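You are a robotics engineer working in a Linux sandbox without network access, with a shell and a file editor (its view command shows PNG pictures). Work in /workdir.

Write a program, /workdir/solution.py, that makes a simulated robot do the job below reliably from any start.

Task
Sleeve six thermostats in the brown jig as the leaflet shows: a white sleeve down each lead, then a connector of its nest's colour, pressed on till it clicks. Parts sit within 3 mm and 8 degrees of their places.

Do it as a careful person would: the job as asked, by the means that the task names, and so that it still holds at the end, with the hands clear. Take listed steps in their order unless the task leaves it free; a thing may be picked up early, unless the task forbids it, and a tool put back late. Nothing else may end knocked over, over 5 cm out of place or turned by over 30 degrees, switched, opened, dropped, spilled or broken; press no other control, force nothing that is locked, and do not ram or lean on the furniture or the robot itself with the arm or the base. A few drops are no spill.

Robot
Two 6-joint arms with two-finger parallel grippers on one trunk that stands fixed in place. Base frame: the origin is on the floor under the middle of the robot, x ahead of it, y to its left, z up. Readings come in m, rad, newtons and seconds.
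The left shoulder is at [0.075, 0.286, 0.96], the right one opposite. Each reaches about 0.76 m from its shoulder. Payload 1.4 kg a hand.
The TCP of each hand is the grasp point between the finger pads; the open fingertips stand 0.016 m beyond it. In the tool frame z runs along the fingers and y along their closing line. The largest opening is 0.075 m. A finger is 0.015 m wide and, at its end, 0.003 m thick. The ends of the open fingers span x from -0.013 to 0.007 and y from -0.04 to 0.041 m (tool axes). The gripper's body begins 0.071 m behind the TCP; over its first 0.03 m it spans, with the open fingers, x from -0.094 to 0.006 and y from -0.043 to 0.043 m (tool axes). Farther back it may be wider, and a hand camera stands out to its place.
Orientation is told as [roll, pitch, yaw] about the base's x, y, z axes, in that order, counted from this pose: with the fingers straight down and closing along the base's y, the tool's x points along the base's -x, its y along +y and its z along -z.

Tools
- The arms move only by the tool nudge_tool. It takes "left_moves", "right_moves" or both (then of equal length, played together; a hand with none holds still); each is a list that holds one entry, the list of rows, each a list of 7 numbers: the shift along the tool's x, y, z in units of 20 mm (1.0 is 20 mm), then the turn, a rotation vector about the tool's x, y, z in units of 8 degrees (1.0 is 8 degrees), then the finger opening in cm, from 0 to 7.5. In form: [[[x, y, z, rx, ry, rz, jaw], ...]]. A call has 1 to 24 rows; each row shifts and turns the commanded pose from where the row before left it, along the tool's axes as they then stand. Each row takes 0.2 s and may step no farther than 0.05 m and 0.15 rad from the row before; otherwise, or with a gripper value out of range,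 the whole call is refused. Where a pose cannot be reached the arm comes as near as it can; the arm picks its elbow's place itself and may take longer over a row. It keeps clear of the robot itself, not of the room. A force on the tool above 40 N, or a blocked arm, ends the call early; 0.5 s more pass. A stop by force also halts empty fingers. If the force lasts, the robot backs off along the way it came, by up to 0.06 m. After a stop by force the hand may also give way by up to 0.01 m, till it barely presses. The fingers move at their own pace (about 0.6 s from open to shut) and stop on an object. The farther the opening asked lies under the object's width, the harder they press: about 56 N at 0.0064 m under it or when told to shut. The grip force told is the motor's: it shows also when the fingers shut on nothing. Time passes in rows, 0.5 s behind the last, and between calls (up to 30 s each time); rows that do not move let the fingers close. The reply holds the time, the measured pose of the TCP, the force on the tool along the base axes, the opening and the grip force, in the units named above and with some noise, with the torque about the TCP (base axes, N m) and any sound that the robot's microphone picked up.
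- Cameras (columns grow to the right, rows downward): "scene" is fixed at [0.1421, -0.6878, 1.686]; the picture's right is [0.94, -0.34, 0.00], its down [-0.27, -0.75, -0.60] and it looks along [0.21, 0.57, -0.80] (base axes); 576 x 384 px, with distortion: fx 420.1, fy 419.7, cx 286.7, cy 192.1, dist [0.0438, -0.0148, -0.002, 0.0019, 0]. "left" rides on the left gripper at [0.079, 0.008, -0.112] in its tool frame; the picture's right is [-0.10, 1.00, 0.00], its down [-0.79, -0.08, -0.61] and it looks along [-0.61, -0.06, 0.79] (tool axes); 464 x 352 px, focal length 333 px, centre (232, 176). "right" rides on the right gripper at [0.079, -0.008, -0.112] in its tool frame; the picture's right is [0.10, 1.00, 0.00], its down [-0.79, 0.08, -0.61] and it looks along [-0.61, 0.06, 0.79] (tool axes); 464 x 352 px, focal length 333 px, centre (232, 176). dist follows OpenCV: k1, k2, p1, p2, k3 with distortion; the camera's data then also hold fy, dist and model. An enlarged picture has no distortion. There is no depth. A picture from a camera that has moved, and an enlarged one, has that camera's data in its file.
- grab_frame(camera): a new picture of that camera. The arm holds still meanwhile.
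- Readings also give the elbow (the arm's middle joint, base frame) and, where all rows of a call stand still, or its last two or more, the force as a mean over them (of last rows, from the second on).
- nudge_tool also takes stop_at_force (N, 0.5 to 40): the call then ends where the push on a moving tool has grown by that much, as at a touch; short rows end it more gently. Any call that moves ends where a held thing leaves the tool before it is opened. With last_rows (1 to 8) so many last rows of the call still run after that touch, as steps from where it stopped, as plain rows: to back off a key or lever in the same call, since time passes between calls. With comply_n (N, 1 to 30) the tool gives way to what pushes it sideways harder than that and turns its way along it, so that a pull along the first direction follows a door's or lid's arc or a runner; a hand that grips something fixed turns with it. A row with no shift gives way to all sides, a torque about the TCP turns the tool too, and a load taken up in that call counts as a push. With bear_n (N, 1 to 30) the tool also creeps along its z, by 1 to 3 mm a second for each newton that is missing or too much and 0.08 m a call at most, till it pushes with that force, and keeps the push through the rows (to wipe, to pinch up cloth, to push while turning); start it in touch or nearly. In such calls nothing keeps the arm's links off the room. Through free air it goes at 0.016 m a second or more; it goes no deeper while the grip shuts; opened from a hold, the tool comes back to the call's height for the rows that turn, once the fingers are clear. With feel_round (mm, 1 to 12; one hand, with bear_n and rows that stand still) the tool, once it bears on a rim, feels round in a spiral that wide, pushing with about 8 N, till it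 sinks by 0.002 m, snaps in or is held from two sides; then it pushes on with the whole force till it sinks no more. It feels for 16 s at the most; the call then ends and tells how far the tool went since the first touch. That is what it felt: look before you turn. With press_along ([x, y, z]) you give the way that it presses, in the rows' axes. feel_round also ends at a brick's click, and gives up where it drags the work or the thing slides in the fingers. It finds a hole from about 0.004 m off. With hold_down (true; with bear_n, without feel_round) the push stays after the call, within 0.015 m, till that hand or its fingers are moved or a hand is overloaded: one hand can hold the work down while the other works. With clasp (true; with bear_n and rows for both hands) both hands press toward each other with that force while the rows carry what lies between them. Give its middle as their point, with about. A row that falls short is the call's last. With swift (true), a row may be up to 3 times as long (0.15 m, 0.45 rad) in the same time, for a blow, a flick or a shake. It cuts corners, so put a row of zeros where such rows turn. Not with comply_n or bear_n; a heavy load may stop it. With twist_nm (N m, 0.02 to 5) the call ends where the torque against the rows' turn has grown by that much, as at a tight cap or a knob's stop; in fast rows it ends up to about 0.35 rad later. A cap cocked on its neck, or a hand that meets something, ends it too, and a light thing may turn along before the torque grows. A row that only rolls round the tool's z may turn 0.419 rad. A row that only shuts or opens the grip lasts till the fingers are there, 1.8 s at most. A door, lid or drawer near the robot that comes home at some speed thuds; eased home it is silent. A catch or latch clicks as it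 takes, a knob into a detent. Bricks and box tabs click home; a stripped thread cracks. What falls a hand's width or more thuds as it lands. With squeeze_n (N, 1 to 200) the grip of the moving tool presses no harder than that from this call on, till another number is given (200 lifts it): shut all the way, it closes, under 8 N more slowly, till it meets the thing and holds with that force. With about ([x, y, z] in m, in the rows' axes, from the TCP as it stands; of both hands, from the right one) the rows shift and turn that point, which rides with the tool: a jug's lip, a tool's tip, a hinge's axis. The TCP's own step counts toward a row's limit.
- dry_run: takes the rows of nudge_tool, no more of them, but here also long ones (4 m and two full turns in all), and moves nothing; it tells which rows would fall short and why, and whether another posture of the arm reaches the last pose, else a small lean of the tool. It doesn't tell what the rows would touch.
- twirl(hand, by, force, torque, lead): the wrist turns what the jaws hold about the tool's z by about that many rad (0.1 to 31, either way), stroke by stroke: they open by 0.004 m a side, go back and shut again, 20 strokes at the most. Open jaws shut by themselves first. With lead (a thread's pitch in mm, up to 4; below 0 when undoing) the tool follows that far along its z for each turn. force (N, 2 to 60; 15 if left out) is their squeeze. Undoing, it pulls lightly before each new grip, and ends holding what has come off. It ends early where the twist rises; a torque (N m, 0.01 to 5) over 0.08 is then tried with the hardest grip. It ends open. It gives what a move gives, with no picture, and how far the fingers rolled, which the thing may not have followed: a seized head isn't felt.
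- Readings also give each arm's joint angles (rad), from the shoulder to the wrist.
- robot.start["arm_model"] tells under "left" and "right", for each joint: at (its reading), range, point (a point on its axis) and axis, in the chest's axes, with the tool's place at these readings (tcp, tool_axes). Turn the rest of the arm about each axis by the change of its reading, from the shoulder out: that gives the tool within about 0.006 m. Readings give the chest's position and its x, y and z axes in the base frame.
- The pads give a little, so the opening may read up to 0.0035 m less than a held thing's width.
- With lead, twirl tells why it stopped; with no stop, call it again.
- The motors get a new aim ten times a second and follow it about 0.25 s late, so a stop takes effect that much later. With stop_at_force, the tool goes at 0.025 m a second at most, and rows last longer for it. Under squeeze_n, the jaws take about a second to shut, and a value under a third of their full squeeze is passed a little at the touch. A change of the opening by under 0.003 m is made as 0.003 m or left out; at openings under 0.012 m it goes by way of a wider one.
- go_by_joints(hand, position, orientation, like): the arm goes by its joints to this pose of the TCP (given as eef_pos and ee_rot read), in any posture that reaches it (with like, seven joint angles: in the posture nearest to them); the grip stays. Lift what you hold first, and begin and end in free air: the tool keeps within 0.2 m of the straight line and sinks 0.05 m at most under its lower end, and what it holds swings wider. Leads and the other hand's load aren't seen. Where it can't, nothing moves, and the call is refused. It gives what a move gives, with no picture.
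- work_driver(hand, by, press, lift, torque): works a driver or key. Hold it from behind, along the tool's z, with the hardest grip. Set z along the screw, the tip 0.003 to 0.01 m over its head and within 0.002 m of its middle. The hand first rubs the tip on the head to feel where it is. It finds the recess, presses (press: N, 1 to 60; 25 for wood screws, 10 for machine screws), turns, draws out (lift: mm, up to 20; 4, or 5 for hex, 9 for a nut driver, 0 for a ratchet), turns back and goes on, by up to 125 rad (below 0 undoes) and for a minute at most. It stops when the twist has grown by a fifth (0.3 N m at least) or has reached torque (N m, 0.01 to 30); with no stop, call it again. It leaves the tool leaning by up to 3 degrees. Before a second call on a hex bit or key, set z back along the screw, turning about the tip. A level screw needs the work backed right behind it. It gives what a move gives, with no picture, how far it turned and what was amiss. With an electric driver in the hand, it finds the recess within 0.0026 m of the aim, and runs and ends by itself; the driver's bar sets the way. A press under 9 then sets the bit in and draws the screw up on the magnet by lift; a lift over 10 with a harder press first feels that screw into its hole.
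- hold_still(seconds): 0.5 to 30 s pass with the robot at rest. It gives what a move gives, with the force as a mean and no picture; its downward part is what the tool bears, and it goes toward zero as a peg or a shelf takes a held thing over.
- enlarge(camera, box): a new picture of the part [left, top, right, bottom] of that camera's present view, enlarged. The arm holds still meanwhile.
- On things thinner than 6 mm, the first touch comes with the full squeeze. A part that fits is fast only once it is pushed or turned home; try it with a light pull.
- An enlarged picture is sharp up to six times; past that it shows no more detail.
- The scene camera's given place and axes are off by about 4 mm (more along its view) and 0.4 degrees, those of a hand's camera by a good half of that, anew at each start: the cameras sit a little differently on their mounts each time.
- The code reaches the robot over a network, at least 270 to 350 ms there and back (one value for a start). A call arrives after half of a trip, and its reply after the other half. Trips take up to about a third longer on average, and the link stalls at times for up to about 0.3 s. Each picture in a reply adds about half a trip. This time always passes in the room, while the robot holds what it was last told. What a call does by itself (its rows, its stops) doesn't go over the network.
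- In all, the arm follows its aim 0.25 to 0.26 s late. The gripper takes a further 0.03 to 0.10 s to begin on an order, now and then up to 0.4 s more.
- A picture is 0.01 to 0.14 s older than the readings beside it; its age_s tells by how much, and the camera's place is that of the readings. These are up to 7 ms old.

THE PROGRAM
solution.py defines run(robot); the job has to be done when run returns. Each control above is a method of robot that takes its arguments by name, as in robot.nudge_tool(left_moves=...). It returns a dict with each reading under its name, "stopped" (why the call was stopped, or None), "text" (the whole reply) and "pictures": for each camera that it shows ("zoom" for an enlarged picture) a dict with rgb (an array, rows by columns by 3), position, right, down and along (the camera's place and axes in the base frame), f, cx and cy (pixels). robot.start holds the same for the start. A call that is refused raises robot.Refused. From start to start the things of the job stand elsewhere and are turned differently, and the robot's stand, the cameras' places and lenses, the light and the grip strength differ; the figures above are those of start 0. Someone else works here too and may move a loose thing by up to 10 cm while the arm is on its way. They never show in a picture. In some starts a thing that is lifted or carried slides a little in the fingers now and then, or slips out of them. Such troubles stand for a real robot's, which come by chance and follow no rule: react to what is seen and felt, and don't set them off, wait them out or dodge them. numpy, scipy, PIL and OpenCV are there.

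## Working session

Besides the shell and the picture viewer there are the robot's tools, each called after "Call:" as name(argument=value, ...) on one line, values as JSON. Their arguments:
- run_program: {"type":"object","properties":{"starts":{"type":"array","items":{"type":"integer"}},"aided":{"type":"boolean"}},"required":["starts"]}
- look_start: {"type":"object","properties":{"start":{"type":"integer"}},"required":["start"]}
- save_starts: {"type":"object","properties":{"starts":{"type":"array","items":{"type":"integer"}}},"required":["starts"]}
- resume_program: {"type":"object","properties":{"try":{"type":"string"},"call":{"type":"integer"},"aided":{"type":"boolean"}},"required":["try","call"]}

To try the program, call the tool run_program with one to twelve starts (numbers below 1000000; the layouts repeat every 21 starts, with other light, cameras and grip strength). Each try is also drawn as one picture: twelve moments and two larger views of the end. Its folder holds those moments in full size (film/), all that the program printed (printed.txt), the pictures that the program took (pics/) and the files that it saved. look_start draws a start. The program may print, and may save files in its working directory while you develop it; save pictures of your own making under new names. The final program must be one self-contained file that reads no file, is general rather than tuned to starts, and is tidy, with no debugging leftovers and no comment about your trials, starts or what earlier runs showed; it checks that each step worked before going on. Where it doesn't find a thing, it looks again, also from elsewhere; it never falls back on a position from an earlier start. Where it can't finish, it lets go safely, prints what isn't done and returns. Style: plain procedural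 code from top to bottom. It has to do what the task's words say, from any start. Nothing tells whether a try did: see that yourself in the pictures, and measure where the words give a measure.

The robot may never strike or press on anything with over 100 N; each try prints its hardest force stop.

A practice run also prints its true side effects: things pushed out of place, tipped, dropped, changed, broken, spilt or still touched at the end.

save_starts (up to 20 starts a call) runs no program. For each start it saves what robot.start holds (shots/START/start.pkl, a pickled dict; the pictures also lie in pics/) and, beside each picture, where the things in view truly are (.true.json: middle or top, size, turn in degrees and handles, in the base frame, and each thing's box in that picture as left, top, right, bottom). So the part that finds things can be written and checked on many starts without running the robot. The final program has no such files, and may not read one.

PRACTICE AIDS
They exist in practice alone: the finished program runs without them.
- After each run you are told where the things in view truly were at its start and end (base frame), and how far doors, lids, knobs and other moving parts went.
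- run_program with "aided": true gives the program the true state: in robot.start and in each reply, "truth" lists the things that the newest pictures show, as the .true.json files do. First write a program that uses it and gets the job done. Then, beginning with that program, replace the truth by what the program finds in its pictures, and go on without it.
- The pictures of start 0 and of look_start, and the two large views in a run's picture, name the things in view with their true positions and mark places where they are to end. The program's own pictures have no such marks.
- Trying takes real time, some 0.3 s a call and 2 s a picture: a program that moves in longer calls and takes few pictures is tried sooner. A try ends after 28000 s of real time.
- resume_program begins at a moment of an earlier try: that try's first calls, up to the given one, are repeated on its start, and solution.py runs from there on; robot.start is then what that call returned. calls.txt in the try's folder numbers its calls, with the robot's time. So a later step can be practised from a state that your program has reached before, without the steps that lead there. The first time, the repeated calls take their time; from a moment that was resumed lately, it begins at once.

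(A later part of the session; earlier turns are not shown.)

```bash
cd /workdir && cat src/25_room.py src/30_move.py
```

```text
# ---------------------------------------------------------------- keeping clear

# The robot itself keeps the links of one arm this much farther from the other arm than their size asks.
LINK_MARGIN = 0.03
PARKING_SWINGS = (0.9, 1.6)


def parked_pose(arm, swing):
    return pose_at(arm, [np.sign(arm["base"][1]) * swing, -0.5, 1.9, 1.2, 0, 0])


def finger_balls(opening):
    """Balls (x, y, z, radius) that fill the two fingers, in the tool's frame; ever more amply toward their roots."""
    balls = []
    for z, ample in ((14.5, 1), (11, 1), (6, 1.05), (0, 1.15), (-7, 1.3), (-15, 1.4), (-24, 1.45), (-34, 1.45), (-46, 1.45), (-60, 1.4)):
        thick = 2.7 + 0.23 * (16 - z)
        back = -6 - 1.1 * (16 - z) + 0.7 * thick
        for x in np.linspace(7 - thick / 2, back, int((7 - back) / max(thick, 4.5)) + 2):
            balls += [(x, s * (opening / MM + thick) / 2, z, ample * thick / 2) for s in (-1, 1)]
    return np.array(balls) * MM


def hand_balls(arm):
    balls = [(x, y, -86, 19) for x in (-8, -32, -56, -80) for y in (-32, -11, 11, 32)]
    balls += [(-44, 0, z, 34) for z in (-115, -145, -175)]
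    beside = arm["mount"][0][1] / MM
    balls += [(x, beside, -124, 9) for x in (0, 11, 22, 33, 44, 55, 66)] + [(85, beside, -121, 21)]
    return np.array(balls) * MM


def arm_balls(arm, p, axes):
    """Middles and radii of the balls that fill the hand and the links, for several poses."""
    hand = hand_balls(arm)
    joints = posture(arm, p, axes)[2]
    links = [joints["wrist"] + 0.05 * joints["pivot"], joints["wrist"]]
    links += [joints["knuckle"] + t * (joints["elbow"] - joints["knuckle"]) for t in (0, 0.25, 0.5, 0.75, 1)]
    links += [(joints["elbow"] + joints["shoulder"]) / 2]
    middles = np.concatenate([p[:, None] + hand[:, :3] @ axes.transpose(0, 2, 1), np.stack(links, 1)], 1)
    return middles, np.r_[hand[:, 3], np.array([50, 38, 48, 42, 42, 42, 55, 45]) * MM]


def box_gap(points, frame, low, high):
    inside = local(frame, points)
    out = np.maximum(np.array(low) - inside, inside - np.array(high))
    return norm(np.maximum(out, 0)) + np.minimum(out.max(-1), 0)


def rod_gap(points, a, b, radius):
    t = np.clip((points - a) @ (b - a) / max(dot(b - a, b - a), 1e-12), 0, 1)
    return norm(points - a - t[..., None] * (b - a)) - radius


def room_gap(points, spare=()):
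    """Distance from points to the bench and to what stands on it, but for the parts to be spared."""
    gap = points[..., 2] - TABLE
    for box in world["boxes"]:
        gap = np.minimum(gap, box_gap(points, *box))
    low = points[..., 2] < TABLE + 0.2
    some, least = points[low], gap[low]
    for part in world["parts"]:
        if not part.get("held") and not any(part is other for other in spare):
            if len(some) and norm(flat(some - part["frame"][0])).min() < 0.15:
                for rod in rods_of(part):
                    least = np.minimum(least, rod_gap(some, *rod))
    gap[low] = least
    return gap


def clearance(arm, p, axes, opening, spare=(), alone=False):
    """Free room round the fingers with their load, and round the rest of the arm, for several poses.

    With alone, the other arm is taken to be parked.
    """
    p, axes = np.reshape(p, (-1, 3)), np.reshape(axes, (-1, 3, 3))
    fingers = finger_balls(opening)
    if arm["load"] is not None:
        fingers = np.vstack([fingers, arm["load"]])
    tips = p[:, None] + fingers[:, :3] @ axes.transpose(0, 2, 1)
    middles, radii = arm_balls(arm, p, axes)
    near = (room_gap(tips, spare) - fingers[:, 3]).min(1)
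    far = (room_gap(middles, spare) - radii).min(1)
    own = rod_gap(middles[:, :-3], arm["base"] - 0.07 * UP, arm["base"], 0.05) - radii[:-3]
    shoulder, elbow = (posture(arm, p, axes)[2][name][:, None] for name in ("shoulder", "elbow"))
    for t in (0.3, 0.55, 0.8):
        hand = norm(middles[:, :-8] - shoulder - t * (elbow - shoulder)) - radii[:-8] - 0.04
        far = np.minimum(far, hand.min(1))
    far = np.minimum(far, own.min(1))
    other = other_arm(arm)
    if not alone:
        return near, np.minimum(far, arms_gap(arm, p, axes, opening, other, tool_pose(other)) - 0.01)
    close = norm(flat(p - other["base"])) < 0.45
    if close.any():
        gap = arms_gap(arm, p[close], axes[close], opening, other, parked_pose(other, PARKING_SWINGS[-1]))
        far[close] = np.minimum(far[close], gap - 0.02)
    return near, far


def arms_gap(arm, p, axes, opening, other, other_pose):
    def balls(which, at, turned, jaw):
        middles, radii = arm_balls(which, at, turned)
        fingers = np.array([(x, s * (jaw / MM / 2 + 6), z, r) for s in (-1, 1)
                            for x, z, r in ((0, 4, 14), (-14, -22, 24), (-12, -52, 22), (-46, -46, 24), (-80, -62, 20))]) * MM
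        tips = at[:, None] + fingers[:, :3] @ turned.transpose(0, 2, 1)
        radii[-6:] += LINK_MARGIN
        return np.concatenate([middles, tips], 1), np.r_[radii, fingers[:, 3]]

    mine, my_radii = balls(arm, np.reshape(p, (-1, 3)), np.reshape(axes, (-1, 3, 3)), opening)
    theirs, their_radii = balls(other, other_pose[0][None], other_pose[1][None], other["jaw"])
    return (norm(mine[:, :, None] - theirs[0]) - my_radii[:, None] - their_radii).min((1, 2))


def lowest_point(arm, p, axes):
    p, axes = np.reshape(p, (-1, 3)), np.reshape(axes, (-1, 3, 3))
    balls = np.vstack([finger_balls(arm["jaw"]), hand_balls(arm)] + [arm["load"]] * (arm["load"] is not None))
    return (p[:, None, 2] + axes[:, 2] @ balls[:, :3].T - balls[:, 3]).min(1)


def other_arm(arm):
    return arms["left" if arm["side"] == "right" else "right"]


# ---------------------------------------------------------------- moving

# Spread of what makes the true hand differ from its reading: joint offsets, sag of the
# joints under the arm's weight, and the shift and tilt of the arm's foot.
ERROR_SPREAD = np.r_[np.full(6, 1.5 * DEG), np.full(4, 2.0 * DEG), np.full(3, 8 * MM), np.full(2, 0.3 * DEG)]
SWING_PLAY = 0.15 * DEG
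CRUISE = TABLE + 0.135
PAD_GIVE = 3.5 * MM


def error_basis(arm, p, axes):
    """Shift and turn of the hand (6 rows) for each kind of error (columns)."""
    joints = posture(arm, p, axes)[2]
    across = joints["across"]
    hinges = [(UP, arm["base"]), (across, joints["shoulder"]), (across, joints["elbow"]), (across, joints["knuckle"]),
              (joints["pivot"], joints["wrist"]), (axes[:, 2], joints["wrist"])]
    columns = [np.r_[np.cross(axis, p - at), axis] for axis, at in hinges]
    weight = joints["wrist"] + 0.05 * axes[:, 2]
    columns += [columns[i] * dot(np.cross(weight - hinges[i][1], -UP), hinges[i][0]) / lever
                for i, lever in ((1, 0.5), (2, 0.4), (3, 0.2), (4, 0.2))]
    columns += [np.r_[e, 0, 0, 0] for e in np.eye(3)]
    columns += [np.r_[np.cross(e, p - arm["base"]), e] for e in np.eye(3)[:2]]
    return np.array(columns).T


def pose_error(arm, p, axes):
    basis = error_basis(arm, p, axes)
    return basis @ arm["errors"] + basis[:, 0] * arm["slack"]


def follow_swing(arm, p, axes):
    """The arm trails its first motor by the play of the gear."""
    swing = heading(p + axes @ arm["wrist"] - arm["base"])
    arm["slack"] = np.clip(arm["slack"] - wrap(swing - arm.get("swing", swing)), -SWING_PLAY, SWING_PLAY)
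    arm["swing"] = swing


def learn_errors(arm, reading, tool, information):
    """Fit the arm's errors to all the times that its camera saw where the hand truly was; the newest counts most."""
    basis = error_basis(arm, *reading)
    error = np.r_[tool[0] - reading[0], turn_of(tool[1] @ reading[1].T)] - basis[:, 0] * arm["slack"]
    to_camera = np.eye(6)
    to_camera[:3, 3:] = np.cross(np.eye(3), tool[1] @ arm["mount"][0]).T
    doubt = np.linalg.inv(to_camera.T @ information @ to_camera + np.diag(np.repeat([400.0, 4.0], 3)))
    arm["sightings"] = arm["sightings"][-40:] + [(basis, error, doubt)]
    total, pull = np.diag(1 / ERROR_SPREAD ** 2), np.zeros(len(ERROR_SPREAD))
    for age, (basis, error, doubt) in enumerate(reversed(arm["sightings"])):
        weight = np.linalg.inv(doubt + np.diag(np.repeat([0.5 * MM, 0.15 * DEG], 3) ** 2) * (1 + age))
        total, pull = total + basis.T @ weight @ basis, pull + basis.T @ weight @ error
    arm["errors"] = np.linalg.solve(total, pull)


def true_pose(arm, reading):
    error = pose_error(arm, *reading)
    return reading[0] + error[:3], turn(error[3:]) @ reading[1]


def reading_for(arm, p, axes):
    error = pose_error(arm, p, axes)
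    error = pose_error(arm, p - error[:3], turn(-error[3:]) @ axes)
    return p - error[:3], turn(-error[3:]) @ axes


def tool_pose(arm):
    return true_pose(arm, arm["reading"])


def take_readings(reply):
    world["clock"] = reply["clock"]
    for side, arm in arms.items():
        arm["reading"] = (np.array(reply[side + "_eef_pos"]),
                          Rotation.from_euler("xyz", reply[side + "_ee_rot"]).as_matrix() @ TOOL_DOWN)
        follow_swing(arm, *arm["reading"])
        arm["opening"] = reply[side + "_opening"]
        arm["force"] = np.array(reply[side + "_contact_force"])


def play(arm, poses, rest=0, **options):
    """Send the commanded pose through these poses, told as readings. Returns the last reply."""
    rows = []
    for p, axes in poses:
        rows.append([*local(arm["aim"], p) / 0.02, *turn_of(arm["aim"][1].T @ axes) / (8 * DEG), arm["jaw"] * 100])
        arm["aim"] = (p, axes)
    for p, axes in poses[:-2]:
        follow_swing(arm, p, axes)
    rows += [[0, 0, 0, 0, 0, 0, arm["jaw"] * 100]] * rest
    for first in range(0, len(rows), 24):
        moves = {arm["side"] + "_moves": [np.array(rows[first:first + 24], float).tolist()]}
        try:
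            reply = world["robot"].nudge_tool(**moves, **options)
        except world["robot"].Refused as refusal:
            arm["aim"] = arm["reading"]
            raise Trouble("a move was refused: %s" % refusal) from None
        take_readings(reply)
        if reply["stopped"]:
            log("STOPPED", arm["side"], reply["stopped"], arm["force"]) #dbg
            arm["aim"] = arm["reading"]
            break
    if arm["load"] is not None and arm["opening"] < arm["width"] - PAD_GIVE:
        raise Trouble("a part slipped out of the %s hand" % arm["side"])
    return reply


def straight(start, goal, pace=0.03, swing=0.12):
    spin = turn_of(goal[1] @ start[1].T)
    count = int(max(norm(goal[0] - start[0]) / pace, norm(spin) / swing)) + 1
    return [(start[0] + t * (goal[0] - start[0]), turn(t * spin) @ start[1]) for t in np.arange(1, count + 1) / count]


def by_joints(arm, start, goal):
    first, last = posture(arm, *start)[0], posture(arm, *goal)[0]
    count = 2
    while True:
        poses = [pose_at(arm, first + t * (last - first)) for t in np.linspace(0, 1, count + 1)]
        excess = max(max(norm(b[0] - a[0]) / 0.04, norm(turn_of(b[1] @ a[1].T)) / 0.14) for a, b in zip(poses, poses[1:]))
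        if excess <= 1:
            return poses[1:]
        count = int(count * excess) + 1


def stacked(poses):
    return np.array([pose[0] for pose in poses]), np.array([pose[1] for pose in poses])


def way_up(arm, pose, height):
    """Poses from this one on till all of the hand is above the height: straight up, then drawn in and leant if the joints
    need that. None if the hand cannot get so high."""
    p, axes = pose
    out, room = unit(flat(p - arm["base"])), joint_room(arm, p, axes) - 0.001
    choices = [(pull, lean) for pull in np.arange(0, 0.21, 0.02) for lean in np.arange(-30, 41, 10) * DEG]
    choices.sort(key=lambda c: c[0] + 0.1 * abs(c[1]))
    turned = turn(np.array([lean * np.cross(out, UP) for _, lean in choices])) @ axes
    points = np.array([p - pull * out for pull, _ in choices])
    points[:, 2] += np.maximum(height - lowest_point(arm, points, turned), 0)
    good = np.flatnonzero(joint_room(arm, points, turned) > min(0.06, room))
    if not len(good):
        return None
    upright = straight(pose, (flat(p) + points[good[0], 2] * UP, axes), 0.02)
    poses = [pose] + upright[:np.cumprod(joint_room(arm, *stacked(upright)) > min(0.06, room)).sum()]
    return poses + straight(poses[-1], (points[good[0]], turned[good[0]]), 0.02)


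def way_is_free(arm, poses, tight):
    """The way must keep its distance, less of it if tight; it may be about as close to things as its two ends are."""
    p, axes = stacked(poses)
    p, axes = np.vstack([p, (p[1:] + p[:-1]) / 2]), np.vstack([axes, axes[1:]])
    ends = [0, len(poses) - 1]
    room = joint_room(arm, p, axes)
    if room.min() < min(0.02, room[ends].min() - (0.03 if tight else 0.001)):
        return False
    wanted, slack = ((1 * MM, 3 * MM), 4 * MM) if tight else ((6 * MM, 10 * MM), 1 * MM)
    return all(gaps.min() > min(least, gaps[ends].min() - slack) for gaps, least in zip(clearance(arm, p, axes, arm["jaw"]), wanted))


def find_way(arm, goal, tight=False):
    """The legs of a free way, each a list of poses; None if there is no such way."""
    start = tool_pose(arm)
    if norm(goal[0] - start[0]) < 0.07 and norm(turn_of(goal[1] @ start[1].T)) < 0.5:
        if way_is_free(arm, [start] + straight(start, goal, 0.01), False):
            return [straight(start, goal)]
    swings = [posture(arm, *pose)[0][0] for pose in (start, goal)]
    tucked = [[], [pose_at(arm, [np.mean(swings), 0.1, 1.5, 1.0, 0, 0])],
              [pose_at(arm, [swing, -0.4, 1.8, 1.0, 0, 0]) for swing in swings]]
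    for between in tucked:
        for height in (CRUISE, CRUISE + 0.04, CRUISE + 0.1):
            up, down = way_up(arm, start, height), way_up(arm, goal, height)
            if up is None or down is None:
                continue
            stops = [up[-1]] + between + [down[-1]]
            middle = sum((by_joints(arm, a, b) for a, b in zip(stops, stops[1:])), [])
            if lowest_point(arm, *stacked(middle)).min() > CRUISE - 0.012 and way_is_free(arm, up + middle + down[::-1], tight):
                return [up[1:] + middle] + [down[-2::-1]] * int(norm(down[-1][0] - goal[0]) > 5 * MM)
    return None


def follow(arm, poses, within):
    """Go through poses and come to rest near the last one."""
    for _ in range(4):
        arm["aim"] = arm["reading"]
        readings = [arm["aim"]]
        for pose in poses:
            readings += straight(readings[-1], reading_for(arm, *pose), 0.048, 0.148)
        if play(arm, readings[1:-1] + straight(readings[-2], readings[-1], 0.008, 0.05), 1)["stopped"]:
            raise Trouble("the %s arm was stopped on its way" % arm["side"])
        here, poses = tool_pose(arm), poses[-1:]
        if norm(poses[0][0] - here[0]) < within and norm(turn_of(poses[0][1] @ here[1].T)) < 2 * DEG:
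            return
    log("off goal", arm["side"], (poses[0][0] - here[0]) / MM, turn_of(poses[0][1] @ here[1].T) / DEG) #dbg
    if norm(poses[0][0] - here[0]) > 2 * within:
        raise Trouble("the %s arm did not get to its goal" % arm["side"])


def travel(arm, p, axes):
    """Take the hand to a pose through free air, over the top of the things on the bench."""
    other = other_arm(arm)
    may_yield = not arm["parking"] and other["load"] is None
    for swing in [None] + [swing for swing in PARKING_SWINGS if may_yield and swing > other["parked"]]:
        if swing:
            park(other, swing)
        last_try = not may_yield or other["parked"] >= PARKING_SWINGS[-1]
        if arms_gap(arm, p, axes, arm["jaw"], other, tool_pose(other))[0] > (0.012 if last_try else 0.025):
            legs = find_way(arm, (p, axes)) or (last_try or other["parked"]) and find_way(arm, (p, axes), True)
            if legs:
                arm["parked"] = 0
                for leg in legs:
                    follow(arm, leg, 4 * MM if len(legs) > 1 else 10 * MM)
                return
    raise Trouble("no free way for the %s arm" % arm["side"])


def park(arm, swing=PARKING_SWINGS[0]):
    """Fold the arm up to its own side, out of the way of the other one and of the scene camera."""
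    if arm["parked"] == swing:
        return
    arm["parking"] = True
    try:
        travel(arm, *parked_pose(arm, swing))
    finally:
        arm["parking"] = False
    arm["parked"] = swing


def step(arm, shift=np.zeros(3), spin=np.zeros(3), about=None, pace=0.01, rest=0, **options):
    """Shift the commanded pose, and turn it about a point."""
    p, axes = arm["aim"]
    lever = np.zeros(3) if about is None else tool_pose(arm)[0] - about
    goal = (p + shift + turn(spin) @ lever - lever, turn(spin) @ axes)
    return play(arm, straight(arm["aim"], goal, pace), rest, **options)


def set_jaw(arm, opening, **options):
    arm["jaw"] = opening
    return play(arm, [], 1, **options)
```

```bash
cd /workdir && cat src/40_see.py src/50_bench.py
```

```text
# ---------------------------------------------------------------- pictures

def project(view, points):
    inside = local(view["pose"], points)
    return view["centre"] + view["f"] * inside[..., :2] / np.maximum(inside[..., 2:], 1e-3)


def rays(view, pixels):
    slope = (np.asarray(pixels, float) - view["centre"]) / view["f"]
    return unit(np.concatenate([slope, np.ones_like(slope[..., :1])], -1) @ view["pose"][1].T)


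def on_level(view, pixels, height):
    ray = rays(view, pixels)
    return view["pose"][0] + ray * (height - view["pose"][0][2]) / np.minimum(ray[..., 2:], -1e-6)


def pixels_per_metre(view, point):
    return view["f"] / local(view["pose"], point)[..., 2]


def in_picture(view, pixels, margin=2):
    size = np.array(view["rgb"].shape[1::-1])
    return np.all((pixels >= margin) & (pixels <= size - 1 - margin), -1)


def sample(image, pixels, outside=0.0):
    shape = pixels.shape[:-1]
    count = int(np.prod(shape))
    padded = np.zeros((-(-count // 1000) * 1000, 2), np.float32)
    padded[:count] = np.clip(pixels.reshape(-1, 2), -9, 9999)
    values = cv2.remap(image, padded.reshape(-1, 1000, 2), None, cv2.INTER_LINEAR, borderValue=(outside,) * 3)
    return values.reshape((-1,) + image.shape[2:])[:count].reshape(shape + image.shape[2:])


def ramp(x, low, high):
    return np.clip((x - low) / (high - low), 0, 1)


def new_view(picture, white, pose=None):
    """A picture with its camera, and how much each pixel has of the colours that matter."""
    rgb = picture["rgb"].astype(np.float32) * white.astype(np.float32)
    logs = np.log(cv2.GaussianBlur(rgb, (0, 0), 0.6) + 8)
    warm, cold = logs[..., 0] - logs[..., 1], logs[..., 2] - logs[..., 1]
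    lens = np.stack([picture["right"], picture["down"], picture["along"]], 1)
    view = dict(rgb=rgb, grey=rgb.mean(2), warm=warm, cold=cold, f=picture["f"], arm=None,
                centre=np.array([picture["cx"], picture["cy"]]) - 0.5,
                pose=pose or (np.array(picture["position"]), Rotation.from_matrix(lens).as_matrix()),
                red=ramp(warm + cold, 0.35, 0.7), blue=ramp(cold - warm, 0.35, 0.7),
                yellow=ramp(-cold - 1.5 * warm, 0.1, 0.35), free=np.ones(rgb.shape[:2], np.float32))
    view["brown"] = ramp(warm, 0.14, 0.3) * (1 - view["red"]) * (1 - view["yellow"])
    return view


def camera_pose(arm, tool):
    return placed(tool, arm["mount"][0] + arm["shift"]), tool[1] @ arm["mount"][1]


def tool_of(arm, camera, shift):
    axes = camera[1] @ arm["mount"][1].T
    return camera[0] - axes @ (arm["mount"][0] + shift), axes


def finger_outlines(opening):
    corners = [(7, 16, 3), (-6, 16, 3), (7, -12, 7), (-34, -12, 7), (7, -55, 25), (-95, -50, 25)]
    for sign in (-1, 1):
        for rows in (corners[:4], corners[2:]):
            yield np.array([(x, sign * (opening / MM / 2 + y), z) for x, z, thick in rows for y in (0, thick)]) * MM
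    yield np.array([(x, y, z) for x in (7, -95) for y in (-65, 65) for z in (-60, -80)]) * MM


def blank_out(weights, view, points, nearest=0.02):
    if local(view["pose"], points)[:, 2].min() > nearest:
        hull = cv2.convexHull(np.clip(project(view, points), -9999, 9999).round().astype(np.int32))
        cv2.fillConvexPoly(weights, hull, 0.0)


def hand_view(arm, picture):
    view = new_view(picture, arm["white"])
    view["reading"] = tool_of(arm, view["pose"], np.zeros(3))
    tool = true_pose(arm, view["reading"])
    view["pose"], view["arm"] = camera_pose(arm, tool), arm
    for outline in finger_outlines(arm["opening"]):
        blank_out(view["free"], view, placed(tool, outline), -1)
    view["free"] = cv2.erode(view["free"], np.ones((2 * int(view["f"] / 200) + 1,) * 2, np.uint8))
    return view


def camera_of(arm):
    """A hand's camera as it stands now, or the scene camera if arm is None."""
    whole = world["robot"].start["pictures"][arm["side"] if arm else "scene"]
    pose = camera_pose(arm, tool_pose(arm)) if arm else world["scene"]
    return dict(pose=pose, f=whole["f"], centre=np.array([whole["cx"], whole["cy"]]), rgb=whole["rgb"])


def look(arm, point=None, zoom=1.0):
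    """A picture from a hand's camera, or from the scene camera if arm is None, enlarged about a point."""
    name = arm["side"] if arm else "scene"
    size = np.array(camera_of(arm)["rgb"].shape[1::-1])
    middle = size / 2 if point is None else project(camera_of(arm), point)
    span = np.round(size / zoom)
    corner = np.clip(np.round(middle - span / 2), 0, size - span)
    if arm and zoom == 1:
        picture = world["robot"].grab_frame(camera=name)["pictures"][name]
    else:
        picture = world["robot"].enlarge(camera=name, box=[int(x) for x in (*corner, *(corner + span))])["pictures"]["zoom"]
    view = hand_view(arm, picture) if arm else new_view(picture, world["white"], world["scene"])
    keep(view, picture) #dbg
    return view


def look_closely(arm, point, width):
    """A picture that is enlarged so as to show about this width round a point."""
    camera = camera_of(arm)
    return look(arm, point, np.clip(camera["rgb"].shape[1] / (pixels_per_metre(camera, point) * width), 1, 6))
def keep(view, picture): #dbg
    world["shots"] = view["n"] = world.get("shots", 0) + 1 #dbg
    arm = view["arm"] #dbg
    pickle.dump(dict(picture=picture, pose=view["pose"], reading=view.get("reading"), clock=world.get("clock"), arm=arm and {k: v for k, v in arm.items() if k != "sightings"}, world={k: v for k, v in world.items() if k != "robot"}), open("v%03d.pkl" % view["n"], "wb")) #dbg


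def white_balance(rgb):
    """Gains that make the bench grey; it fills most of a picture of the work."""
    pixels = rgb.reshape(-1, 3).astype(float) + 8
    cast = np.median(np.log(pixels / pixels[:, 1:2]), axis=0)
    return np.exp(-cast)


def fit_edges(view, outline, x, spread, reaches, image=None):
    """Fit the numbers x so that the outline comes to lie on edges of the picture.

    outline(x) gives pixels (n, 2, 2): points and their neighbours along the edge. spread is how far x
    may be off, reaches how far (pixels) an edge is sought in each round. Returns x, its information
    matrix, and for each point how far it lies from its edge (inf with no edge, nan if out of sight).
    """
    image = cv2.GaussianBlur(view["rgb"] if image is None else image, (0, 0), 0.7)
    image = image.reshape(image.shape[:2] + (-1,))
    first, prior = np.array(x, float), np.diag(1 / np.square(spread))
    x = first.copy()
    for reach in reaches:
        pixels = outline(x)
        along = unit(pixels[:, 1] - pixels[:, 0])
        normal = np.stack([-along[:, 1], along[:, 0]], 1)
        offsets = np.arange(-reach - 1, reach + 1.01, 0.25)
        line = pixels[:, :1] + normal[:, None] * offsets[:, None]
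        profile = np.mean([sample(image, line + t * along[:, None]) for t in (-1, 0, 1)], 0).reshape(len(line), len(offsets), -1)
        slope = norm(profile[:, 8:] - profile[:, :-8]) * (1 - 0.3 * (offsets[4:-4] / reach) ** 2)
        best = slope.argmax(1)
        found, strength = offsets[4:-4][best], slope.max(1)
        seen = (sample(view["free"], pixels[:, 0] + normal * found[:, None]) > 0.99) & in_picture(view, pixels[:, 0], 4)
        usable = seen * ramp(strength, 5, 20) * (best > 0) * (best < slope.shape[1] - 1)
        slopes = jacobian(lambda y: dot(outline(y)[:, 0], normal), x)[1]
        change = np.zeros(len(x))
        for width in np.geomspace(reach, max(reach / 4, 0.5), 6):
            weights = usable / (1 + ((found - slopes @ change) / width) ** 2) ** 2 / (1 + width) ** 2
            information = (slopes.T * weights) @ slopes
            change = np.linalg.solve(information + prior, slopes.T @ (weights * found) + prior @ (first - x))
        x = x + change
    miss = np.where(usable > 0.2, abs(found - slopes @ change), np.inf)
    return x, information, np.where(seen, miss, np.nan)


def edge_line(a, b, count):
    points = np.array(a) + np.linspace(0.1, 0.9, count)[:, None] * (np.array(b) - np.array(a))
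    return np.stack([points, points + 0.1 * MM * unit(np.array(b) - np.array(a))], 1)


def edge_box(x, y, z, counts):
    """Edges of a level rectangle; counts are the points on a side along x and on one along y."""
    lines = [edge_line((x[0], at, z), (x[1], at, z), counts[0]) for at in y]
    return np.vstack(lines + [edge_line((at, y[0], z), (at, y[1], z), counts[1]) for at in x])


def edge_ring(middle, radius, count):
    angles = np.arange(count)[:, None] * 2 * np.pi / count + np.array([0, 0.02])
    return np.array(middle) + radius * np.stack([np.cos(angles), np.sin(angles), 0 * angles], -1)


# ---------------------------------------------------------------- the jig, the holder and the leaflet

# The jig's frame lies in its top, amid the nests; y runs along the row, the coloured dots lie at -x.
DOTS = np.array([(-21 * MM, y, 0) for y in NEST_Y])
JIG_EDGES = np.vstack([edge_box((-32 * MM, 24 * MM), (-156 * MM, 156 * MM), 0, (8, 50))]
                      + [edge_box((-9.6 * MM, 9.6 * MM), (y - 15.6 * MM, y + 15.6 * MM), 0, (5, 7)) for y in NEST_Y]
                      + [edge_ring(middle, 7 * MM, 16) for middle in DOTS])
HOLDER_EDGES = np.vstack([edge_box((-84 * MM, 84 * MM), (-62 * MM, 62 * MM), 0, (24, 18))]
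                         + [edge_ring(middle, 5.3 * MM, 12) for middle in HOLDER_HOLES])
LEAFLET_SIZE, LEAFLET_LEAN = (0.421, 0.304), 29.5 * DEG


def grid(xs, ys, z=0.0):
    return np.stack(np.broadcast_arrays(np.asarray(xs)[:, None], np.asarray(ys)[None], z), -1)


def level_frame(x, height):
    return np.array([x[0], x[1], height]), yawed(x[2])


def jig_score(view, pixels_of):
    """How well the picture shows the jig where pixels_of puts the points of the jig's frame."""
    def mean(name, points):
        return sample(view[name] * view["free"], pixels_of(points.reshape(-1, 3))).mean(-1)

    ys = np.linspace(-150, 150, 26) * MM
    score = mean("brown", grid(np.array([-8, 12, 20]) * MM, ys))
    score = score - mean("brown", grid(np.array([-44, 36]) * MM, ys))
    score = score - 0.3 * mean("brown", grid(np.array([-20, 0, 20]) * MM, np.array([-172, 172]) * MM))
    for middle, colour in zip(DOTS, world.get("colours", [None] * 6)):
        spot = middle + grid(np.array([-3, 3]) * MM, np.array([-3, 3]) * MM)
        score = score + (mean(colour, spot) if colour else sum(mean(name, spot) for name in COLOURS)) / 4
    return score


def find_jig(view):
    """Place and heading of the jig, sought all over the bench in front of the robot, or None."""
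    xs, ys = np.arange(0.1, 0.9, 0.004), np.arange(-0.8, 0.8, 0.004)
    brown = sample(view["brown"] * view["free"], project(view, grid(xs, ys, JIG_TOP)))
    square = grid(np.arange(-50, 51) * 0.004, np.arange(-50, 51) * 0.004)
    guesses = []
    for angle in np.arange(0, 180, 3) * DEG:
        across, along = np.abs(square @ yawed(angle))[..., :2].transpose(2, 0, 1)
        inside = (across < 0.028) & (along < 0.156)
        around = (across < 0.05) & (along < 0.19) & ~inside
        match = cv2.filter2D(brown, -1, (inside / inside.sum() - around / around.sum()).astype(np.float32),
                             borderType=cv2.BORDER_CONSTANT)
        i, j = np.unravel_index(match.argmax(), match.shape)
        guesses.append((match[i, j], xs[i], ys[j], angle))
    quality, x, y, angle = max(guesses)
    if quality < 0.25:
        return None
    near = np.array([(*(np.array([x, y, 0]) + yawed(a) @ [u, v, 0])[:2], a) for a in angle + np.array([-2, 0, 2, 178, 180, 182]) * DEG
                     for u in np.arange(-12, 13, 3) * MM for v in np.arange(-72, 73, 3) * MM])
    origins = np.c_[near[:, :2], np.full(len(near), JIG_TOP)]
    score = jig_score(view, lambda points: project(view, origins[:, None] + points @ yawed(near[:, 2]).transpose(0, 2, 1)))
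    return near[score.argmax()] if score.max() > 0.9 else None


def fit_level(view, edges, x, height, reaches):
    x, _, miss = fit_edges(view, lambda y: project(view, placed(level_frame(y, height), edges)), x,
                           (0.01, 0.01, 0.05), reaches)
    return x, np.mean(miss < 1.2)


def dot_colours(view):
    spots = project(view, placed(world["jig"], DOTS[:, None] + edge_ring((0, 0, 0), 5 * MM, 12)[:, 0]))
    return np.array([sample(view[name] * view["free"], spots).mean(1) for name in COLOURS]).T


def find_holder(view):
    """Place and heading of the holder, found by its six white sleeves, or None."""
    size = 2 * int(8 * MM * pixels_per_metre(view, world["jig"][0])) + 3
    pale = cv2.GaussianBlur(view["rgb"].min(2), (0, 0), 0.8)
    ridge = cv2.dilate(ramp(cv2.morphologyEx(pale, cv2.MORPH_TOPHAT, np.ones((size, size), np.uint8)), 25, 80),
                       np.ones((3, 3), np.uint8))
    xs, ys = np.arange(-0.2, 0.25, 0.002), np.arange(-0.55, 0.55, 0.002)
    feet = placed(world["jig"], grid(xs, ys, HOLDER_TOP - JIG_TOP))
    standing = np.mean([sample(ridge, project(view, feet + h * UP)) for h in np.arange(4, 50, 5) * MM], 0)
    standing -= 0.5 * np.mean([sample(ridge, project(view, feet + h * UP)) for h in np.array([-12, -7, 57, 62]) * MM], 0)
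    match = np.mean([ndimage.shift(standing, -offset[:2] / 0.002, order=1) for offset in HOLDER_SLEEVES], 0)
    if match.max() < 0.45:
        return None
    return np.r_[feet[np.unravel_index(match.argmax(), match.shape)][:2], heading(world["jig"][1][:, 0])]


def leaflet_edges(inset):
    """The rim of the leaflet, in a level frame amid its lower edge."""
    width, height = LEAFLET_SIZE[0] / 2 - inset, (inset, LEAFLET_SIZE[1] - inset)
    return edge_box(height, (-width, width), 0, (20, 20)) @ turn([0, LEAFLET_LEAN - 90 * DEG, 0]).T


def find_leaflet(view):
    """Place and heading of the leaflet that stands behind the jig, or None."""
    bench = np.median(sample(view["grey"], project(view, placed(world["jig"], edge_box((-0.06, 0.06), (-0.1, 0.2), -0.014, (9, 9))))))
    paper = cv2.GaussianBlur(ramp(view["rgb"].min(2) / bench, 1.4, 1.9), (0, 0), 1)
    x, y, angle = combinations(np.arange(0.08, 0.35, 0.01), np.arange(-0.3, 0.31, 0.015), np.arange(-24, 25, 4) * DEG)
    origins = placed(world["jig"], np.c_[x, y, np.full(len(x), TABLE - JIG_TOP)])
    axes = world["jig"][1] @ yawed(angle)
    inner, outer = (project(view, origins[:, None] + leaflet_edges(inset)[:, 0] @ axes.transpose(0, 2, 1)) for inset in (0.01, -0.01))
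    score = ((sample(paper, inner) - sample(paper, outer)) * in_picture(view, outer)).mean(1)
    best = score.argmax()
    if score[best] < 0.25:
        return None
    return fit_level(view, leaflet_edges(0), np.r_[origins[best, :2], heading(axes[best, :, 0])], TABLE, (5, 3, 2))[0]


def moved_camera(view, x):
    return dict(view, pose=(view["pose"][0] + x[:3], turn(x[3:]) @ view["pose"][1]))


def locate_camera(view, doubt=1.5 * DEG):
    """Correct a hand picture's camera pose by the jig in it. Tells whether that worked."""
    pixels = view["f"] * doubt
    reach = np.arange(-1, 1.01, min(0.25, view["f"] / 110 / pixels)) * pixels
    shifts = grid(reach, reach)[..., :2].reshape(-1, 1, 2)
    guesses = []
    for roll in np.arange(-(doubt // (2 * DEG)), doubt // (2 * DEG) + 1) * 2 * DEG:
        rolled = moved_camera(view, np.r_[0, 0, 0, roll * view["pose"][1][:, 2]])
        score = jig_score(view, lambda points: project(rolled, placed(world["jig"], points)) + shifts)
        score -= 0.02 * norm(shifts[:, 0]) / pixels
        swing = np.cross(rays(rolled, view["centre"] + shifts[score.argmax(), 0]), rolled["pose"][1][:, 2])
        guesses.append((score.max(), roll, turn_of(turn(swing) @ turn(roll * view["pose"][1][:, 2]))))
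    score, _, spin = max(guesses)
    x = np.r_[0, 0, 0, spin if score > 0.3 else np.zeros(3)]
    edges = placed(world["jig"], JIG_EDGES)
    edges = edges[in_picture(view, project(moved_camera(view, x), edges[:, 0]), -20)]
    if len(edges) < 40:
        return False
    scale = view["f"] / 333
    x, information, miss = fit_edges(view, lambda y: project(moved_camera(view, y), edges), x, np.r_[[0.01] * 3, [doubt] * 3],
                                     (8 * scale, 5 * scale, 3 * scale, 2 + scale / 2, 2))
    hits = np.sum(miss < 0.8 + 0.2 * scale)
    view["fit"] = (hits, np.sum(~np.isnan(miss)), x) #dbg
    if hits < 40 or hits < 0.5 * np.sum(~np.isnan(miss)):
        return False
    view["pose"], view["located"] = moved_camera(view, x)["pose"], True
    learn_errors(view["arm"], view["reading"], tool_of(view["arm"], view["pose"], view["arm"]["shift"]), information)
    return True


def calibrate_camera(arm):
    """Find how the camera sits on its mount, from the open fingertips against the light wall."""
    view = look(arm, tool_pose(arm)[0], 1.7)
    tool = true_pose(arm, view["reading"])
    tips = placed(tool, [(6 * MM, s * (arm["opening"] / 2 + 1.2 * MM), 15.7 * MM) for s in (-1, 1)])
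    grey = cv2.GaussianBlur(view["grey"], (0, 0), 0.7)
    seen = []
    for u, v in project(view, tips).astype(int):
        left, top = max(u - 36, 0), max(v - 40, 0)
        patch = cv2.resize(grey[top:v + 50, left:u + 36], None, fx=4, fy=4, interpolation=cv2.INTER_CUBIC)
        wall, finger = np.median(patch[:40]), np.percentile(patch, 5)
        labels = ndimage.label(patch < (wall + finger) / 2)[0]
        rows, columns = np.nonzero(labels == np.bincount(labels[-1], minlength=2)[1:].argmax() + 1)
        if wall < 1.6 * finger + 15 or len(rows) < 2000 or rows.min() < 8:
            return False
        end = rows < rows.min() + 10
        seen.append((np.array([columns[end].mean(), rows.min() - 0.5]) - 1.5) / 4 + (left, top))
    shift = np.zeros(3)
    for _ in range(3):
        miss, slopes = jacobian(lambda x: (project(view, tips - tool[1] @ x) - seen).ravel(), shift)
        shift -= np.linalg.lstsq(slopes, miss, rcond=None)[0]
    log("mount", arm["side"], shift / MM, miss) #dbg
    if norm(shift) > 9 * MM or norm(miss) > 4:
        return False
    arm["shift"] = arm["shift"] + shift
    return True
```

```bash
cd /workdir && cat src/60_parts.py src/63_strays.py
```

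```text
# ---------------------------------------------------------------- the parts in pictures

def block(x, y, z):
    return np.array([(a, b, c) for a in x for b in y for c in z]) * MM


def spindle(profile, x=0, y=0):
    """Points round a turned shape, given as pairs of height and radius in mm."""
    return np.vstack([edge_ring((x, y, z), radius, 16)[:, 0] for z, radius in profile]) * MM


# A thermostat's frame lies amid its foot, x toward the grey screw. A connector's or a sleeve's lies in its lower
# end, z along it. Shapes are convex solids in drawing order: points, whether they have the part's colour, and
# for those that can hide the rest, the side from which they do.
LEAD_TOP, LEAD_RADIUS = 94 * MM, 1.2 * MM
SLEEVE_LENGTH, SLEEVE_RADIUS = 66 * MM, 2.5 * MM
CONNECTOR_LENGTH, CONNECTOR_RADIUS = 26 * MM, 4.5 * MM
SLEEVE_FOOT, CONNECTOR_DEPTH = 9 * MM, 12 * MM
SHAPES = dict(
    thermostat=[(block((-13, 13), (-6.5, 6.5), (5.5, 7)), 1, None),
                (block((-8, 4), (6.3, 7.6), (5, 8)), 1, None),
                (block((-2, 10), (-7.6, -6.3), (5, 8)), 1, None),
                (block((-14, -13), (-4.7, 4.7), (2, 7)), 1, None),
                (spindle([(7, 2), (8.5, 2)], 6, -1), 0, None),
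                (spindle([(10, 1.2), (94, 1.2)]), 0, None),
                (block((-15, 15), (8.3, 9), (0, 9)), 0, (0, 1, 0)),
                (block((-15, 15), (-9, -8.3), (0, 9)), 0, (0, -1, 0)),
                (block((14.3, 15), (-9, 9), (0, 9)), 0, (1, 0, 0))],
    connector=[(spindle([(0, 4.5), (17, 4.5), (20, 3.5)]), 1, None),
               (spindle([(20, 2), (24.5, 2), (26, 1.1)]), 0, (0, 0, 1))])
BALL = spindle([(-1, 0), (-0.7, 0.7), (0, 1), (0.7, 0.7), (1, 0)]) / MM
WIDTHS = dict(thermostat=2 * LEAD_RADIUS, sleeve=2 * SLEEVE_RADIUS, connector=2 * CONNECTOR_RADIUS)
MIDDLES = dict(thermostat=7 * MM * UP, connector=10 * MM * UP, sleeve=33 * MM * UP)


def middle_of(part):
    return placed(part["frame"], MIDDLES[part["kind"]])


def moved_frame(frame, x, about):
    spin = turn(x[3:])
    return about + x[:3] + spin @ (frame[0] - about), spin @ frame[1]


def hull_distance(pixels, spots):
    """How far spots lie outside the convex hull of pixels."""
    hull = pixels[cv2.convexHull(pixels.astype(np.float32), returnPoints=False)[:, 0]]
    along = np.roll(hull, -1, 0) - hull
    real = norm(along) > 1e-3
    normals = unit(along[real]) @ np.array([[0.0, -1.0], [1.0, 0.0]])
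    return (spots @ normals.T - dot(hull[real], normals)).max(-1, initial=-1e3)


def paint(patch, kind, frame):
    image = np.zeros(patch["image"].shape)
    eye = local(frame, patch["pose"][0])
    for points, coloured, side in SHAPES[kind]:
        if side is None or dot(eye - points[0], np.array(side)) > 0:
            cover = np.clip(0.5 - hull_distance(project(patch, placed(frame, points)), patch["spots"]), 0, 1)
            image += cover * (coloured - image)
    return image


def colour_strength(view, colour):
    warm, cold = view["warm"], view["cold"]
    return {"red": warm + cold - 0.15, "blue": cold - warm, "yellow": -cold - 1.2 * warm}[colour]


def off_dots(view, colour):
    """Weights that leave out the fingers, and the jig's dots of this colour."""
    weights = view["free"].copy()
    for middle, name in zip(DOTS, world["colours"]):
        if name == colour:
            blank_out(weights, view, placed(world["jig"], edge_ring(middle, 8.5 * MM, 20)[:, 0]))
    return weights


def unhidden(view, part):
    """The picture without what may hide a part or be taken for it: the other hand, and the other parts."""
    free, eye = view["free"].copy(), view["pose"][0]
    for arm in arms.values():
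        if arm is not view["arm"]:
            for outline in finger_outlines(arm["opening"]):
                blank_out(free, view, placed(tool_pose(arm), outline))
    for other in world["parts"]:
        if other is not part and not other.get("held"):
            for a, b, radius in rods_of(other):
                if other.get("colour") == part.get("colour") or norm(b - eye) < norm(middle_of(part) - eye):
                    blank_out(free, view, np.vstack([end + (radius + 0.7 * MM) * BALL for end in (a, b)]))
    return dict(view, free=free)


def cut_patch(view, part, margin, detail=2600):
    """The part's surroundings in a picture, scaled down, as the share that each pixel has of the part's colour."""
    corners = project(view, placed(part["frame"], SHAPES[part["kind"]][0][0]))
    scale = pixels_per_metre(view, middle_of(part))
    shrink = max(1, int(round(scale / detail)))
    low = np.clip(corners.min(0) - margin * scale, 0, None).astype(int)
    high = np.minimum(corners.max(0) + margin * scale, view["rgb"].shape[1::-1]).astype(int)
    size = (high - low) // shrink
    if size.min() < 6:
        return None

    def shrunk(image):
        image = image[low[1]:low[1] + size[1] * shrink, low[0]:low[0] + size[0] * shrink]
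        return image.reshape(size[1], shrink, size[0], shrink).mean((1, 3))

    weights = shrunk(view["free"] if part.get("held") else off_dots(view, part["colour"]))
    strength = colour_strength(view, part["colour"])
    inside = shrunk(strength)[(shrunk(view[part["colour"]]) > 0.5) & (weights > 0.5)]
    if len(inside) < 8:
        return None
    level = np.median(inside)
    return dict(pose=view["pose"], f=view["f"] / shrink, centre=(view["centre"] - low + 0.5) / shrink - 0.5,
                image=shrunk(ramp(strength, 0.25 * level, 0.6 * level)), weights=weights, level=level,
                strength=shrunk(strength), scale=scale / shrink, spots=np.moveaxis(np.indices(size[::-1])[::-1], 0, -1).astype(float))


def freedom(shifts=(), turns=()):
    return np.array([np.r_[v, 0, 0, 0] for v in shifts] + [np.r_[0, 0, 0, v] for v in turns])


ON_LEVEL = freedom(5 * MM * np.eye(3)[:2], [0.2 * UP])


def across_sight(view, part):
    """The ways in which one picture can tell that a part is off, if its height is not known better than its place."""
    side = across_view(view, middle_of(part))
    return freedom(5 * MM * np.array([side, np.cross(unit(middle_of(part) - view["pose"][0]), side)]), [0.2 * UP])


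def fit_part(views, part, ways, reach=3 * MM):
    """The part's frame that best explains the pictures, and how well it does (0 to 1).

    ways holds the shifts and turns by which it may be off.
    """
    patches = [cut_patch(view, part, reach + 4 * MM) for view in views]
    if any(patch is None for patch in patches):
        return part["frame"], 0.0
    x, about = np.zeros(len(ways)), middle_of(part)

    def painted(y):
        return [paint(patch, part["kind"], moved_frame(part["frame"], y @ ways, about)) for patch in patches]

    def misfit(y):
        return np.concatenate([(band * cv2.GaussianBlur((image - patch["image"]) * patch["weights"], (0, 0),
                                                        max(blur * patch["scale"], 0.6))).ravel()
                               for image, patch, band in zip(painted(y), patches, bands)])

    for blur in np.geomspace(reach / 1.5, 0.25 * MM, 6):
        bands = [ramp(cv2.GaussianBlur(image, (0, 0), max((blur + 0.5 * MM) * patch["scale"], 1)), 0, 0.05)
                 for image, patch in zip(painted(x), patches)]
        for _ in range(2):
            miss, slopes = jacobian(misfit, x, 2e-3)
            x -= np.linalg.solve(slopes.T @ slopes + 0.5 * np.eye(len(x)), slopes.T @ miss + 0.5 * x).clip(-1, 1)
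    shares = [np.sum(np.minimum(image, patch["image"]) * patch["weights"])
              / max(np.sum(np.maximum(image, patch["image"] * band) * patch["weights"]), 0.4 * image.sum(), 1)
              for image, patch, band in zip(painted(x), patches, bands)]
    return moved_frame(part["frame"], x @ ways, about), min(shares)


def across_view(view, point, direction=UP):
    """The direction square to both the line of sight and a rod."""
    return unit(np.cross(direction, point - view["pose"][0]))


def find_rod(view, a, b, radius, reach, slant):
    """How far a rod lies beside the line from a to b at both ends, and how clearly its two sides show (0 to 1)."""
    side, pitch = across_view(view, a, b - a), 0.05 * MM
    offsets = np.arange(-int((reach + radius + MM) / pitch), int((reach + radius + MM) / pitch) + 1) * pitch
    stations = np.linspace(0, 1, 60)
    pixels = project(view, a + stations[:, None, None] * (b - a) + offsets[:, None] * side)
    blur = max(0.1 * MM, 0.7 / pixels_per_metre(view, a)) / pitch
    strip = np.log(sample(view["rgb"], pixels) + 15)
    slope = norm(ndimage.gaussian_filter(strip, (1.2, blur, 0), order=(0, 1, 0))) * blur
    visible = ndimage.minimum_filter((sample(view["free"], pixels) > 0.99) & in_picture(view, pixels), (5, int(6 * blur)))
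    edge = slope / (slope + 0.03) * visible
    half = int(round(radius / pitch))
    pair = np.sqrt(np.roll(edge, half, 1) * np.roll(edge, -half, 1))
    usable = (np.roll(visible, half, 1) & np.roll(visible, -half, 1))[:, len(offsets) // 2]
    if usable.sum() < 8:
        return 0.0, 0.0, 0.0
    middle = stations[usable].mean()
    leans = np.arange(-int(slant / (2 * pitch)), int(slant / (2 * pitch)) + 1) * 2 * pitch
    places = np.flatnonzero(abs(offsets) <= reach)
    columns = places + np.round(np.multiply.outer(leans, stations[usable] - middle) / pitch).astype(int)[..., None]
    score = np.take_along_axis(pair[usable][None], columns.clip(0, len(offsets) - 1), 2).mean(1)
    weights = ramp(score, score.max() - 0.02, score.max())
    weights *= abs(places - places[score.max(0).argmax()]) < 0.5 * MM / pitch
    lean, place = weights.sum(1) @ leans / weights.sum(), weights.sum(0) @ offsets[places] / weights.sum()
    return place - middle * lean, place + (1 - middle) * lean, score.max()


def find_end(view, frame, radius, length, reach):
    """How far the lower end of a round part lies beside and above where it is thought to be, and how clearly it shows."""
    foot, axis = frame[0], frame[1][:, 2]
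    side = across_view(view, foot, axis)
    near = np.cross(axis, side) * np.sign(np.cross(axis, side) @ (view["pose"][0] - foot))
    underside = (view["pose"][0] - foot) @ axis < -0.1 * norm(view["pose"][0] - foot)
    angles = np.linspace(-1.3, 1.3, 16)[:, None, None] + np.array([0, 0.01])[:, None]
    arcs = [foot + radius * (np.sin(angles) * side + way * np.cos(angles) * near) for way in ((1, -1) if underside else (1,))]
    flanks = [edge_line(foot + way * radius * side, foot + way * radius * side + reaching * axis, 10)
              for reaching in (length, -4 * MM) for way in (-1, 1)]
    weights = np.r_[np.full(16 * len(arcs), 0.5 / 16 / len(arcs)), np.full(20, 0.5 / 20), np.full(20, -0.15 / 20)]
    pixels = project(view, np.vstack(arcs + flanks))
    along = unit(pixels[:, 1] - pixels[:, 0])
    steps = project(view, foot + MM * np.array([side, axis])) - project(view, foot)
    beside, above = (np.arange(-r, r + 1e-9, 0.15 * MM) for r in reach)
    shifts = grid(beside, above)[..., :2] / MM @ steps
    blur = max(0.8, 0.12 * MM * pixels_per_metre(view, foot))
    image = np.log(view["rgb"] + 15)
    slopes = [ndimage.gaussian_filter(image, (blur, blur, 0), order=order) * blur for order in ((0, 1, 0), (1, 0, 0))]
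    score = 0
    for pixel, way, weight in zip(pixels[:, 0], along, weights):
        slope = norm(sample(slopes[0], pixel + shifts) * way[1] - sample(slopes[1], pixel + shifts) * way[0])
        score = score + weight * slope / (slope + 0.04)
    i, j = np.unravel_index(score.argmax(), score.shape)
    peak = ramp(score, score.max() - 0.04, score.max()) * (norm(grid(beside - beside[i], above - above[j])) < 0.5 * MM)
    return peak.sum(1) @ beside / peak.sum(), peak.sum(0) @ above / peak.sum(), score.max()


# ---------------------------------------------------------------- sleeves and thermostats that have fallen

# The pale stretch of a part's axis, and how thick it is.
PALE = dict(sleeve=(0, SLEEVE_LENGTH, 2 * SLEEVE_RADIUS), thermostat=(9 * MM, LEAD_TOP, 2 * LEAD_RADIUS))


def pale_ends(part):
    return placed(part["frame"], np.outer(PALE[part["kind"]][:2], UP))


def trace_rod(pale, middle, along, mm):
    """The ends and the width of the pale streak that runs through a pixel; mm is a millimetre in pixels."""
    stations, offsets = np.arange(-100, 100, 0.5) * mm, np.arange(-6, 6.1, 0.2) * mm
    for _ in range(3):
        across = np.array([-along[1], along[0]])
        strip = sample(pale, middle + stations[:, None, None] * along + offsets[:, None] * across)
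        core = strip[:, abs(offsets) < 0.9 * mm].max(1)
        runs = ndimage.label(ndimage.binary_closing(core > 0.45 * np.median(core[abs(stations) < 6 * mm]), np.ones(7)))[0]
        run = (runs == runs[len(runs) // 2]) & (runs > 0)
        if run.sum() < 10:
            return None
        profile = np.median(strip[run], 0)
        hump = ndimage.label(profile > 0.5 * profile[abs(offsets) < 2 * mm].max())[0]
        band = hump == hump[np.argmax(profile * (abs(offsets) < 2 * mm))]
        weights = strip[run] * ndimage.binary_dilation(band, iterations=4) + 1e-6
        slope, offset = np.polyfit(stations[run], weights @ offsets / weights.sum(1), 1)
        ends = middle + np.outer(stations[run][[0, -1]], along + slope * across) + offset * across
        middle, along = ends.mean(0), unit(ends[1] - ends[0])
    return ends, band.sum() * 0.2 * mm


def streaks_in(view, known):
    """The ends of the pale streaks in a picture that are not those of known parts, and the kinds that they are as thick as."""
    mm = MM * view["f"] / norm(on_level(view, np.array(view["rgb"].shape[1::-1]) / 2, TABLE) - view["pose"][0])
    white = cv2.GaussianBlur(view["rgb"].min(2), (0, 0), 0.6)
    ground = cv2.morphologyEx(white, cv2.MORPH_OPEN, cv2.getStructuringElement(cv2.MORPH_ELLIPSE, (2 * int(5 * mm) + 3,) * 2))
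    pale = (white - ground) * view["free"]
    pixels = np.argwhere(pale > 25 + 0.3 * ground)[::max(int(mm * mm / 2), 1), ::-1].astype(float)
    angles, found = yawed(np.arange(0, 180, 2) * DEG)[:, :2, :2], []
    for _ in range(40):
        if len(pixels) < 15:
            break
        cells = np.floor(pixels @ angles / (np.array([30, 2.5]) * mm)).astype(int)
        codes, counts = np.unique((np.arange(len(angles))[:, None] * 1000 + cells[..., 0] + 500) * 10000 + cells[..., 1] + 5000, return_counts=True)
        best = codes[counts.argmax()] // 10000000
        seed = np.all(cells[best] == (codes[counts.argmax()] // 10000 % 1000 - 500, codes[counts.argmax()] % 10000 - 5000), 1)
        rod = trace_rod(pale, pixels[seed].mean(0), angles[best][:, 0], mm)
        pixels = pixels[~seed & (rod is None or rod_gap(pixels, *rod[0], rod[1] / 2 + mm) > 0)]
        if rod and norm(rod[0][1] - rod[0][0]) > 20 * mm:
            if not any(rod_gap(rod[0], *project(view, pale_ends(part)), 7 * mm).max() < 0 for part in known if part["kind"] in PALE):
                found.append((rod[0], "sleeve" if rod[1] > 3.8 * mm else "thermostat"))
                found[-1] += (rod[1] / mm,) #dbg
    return found
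```

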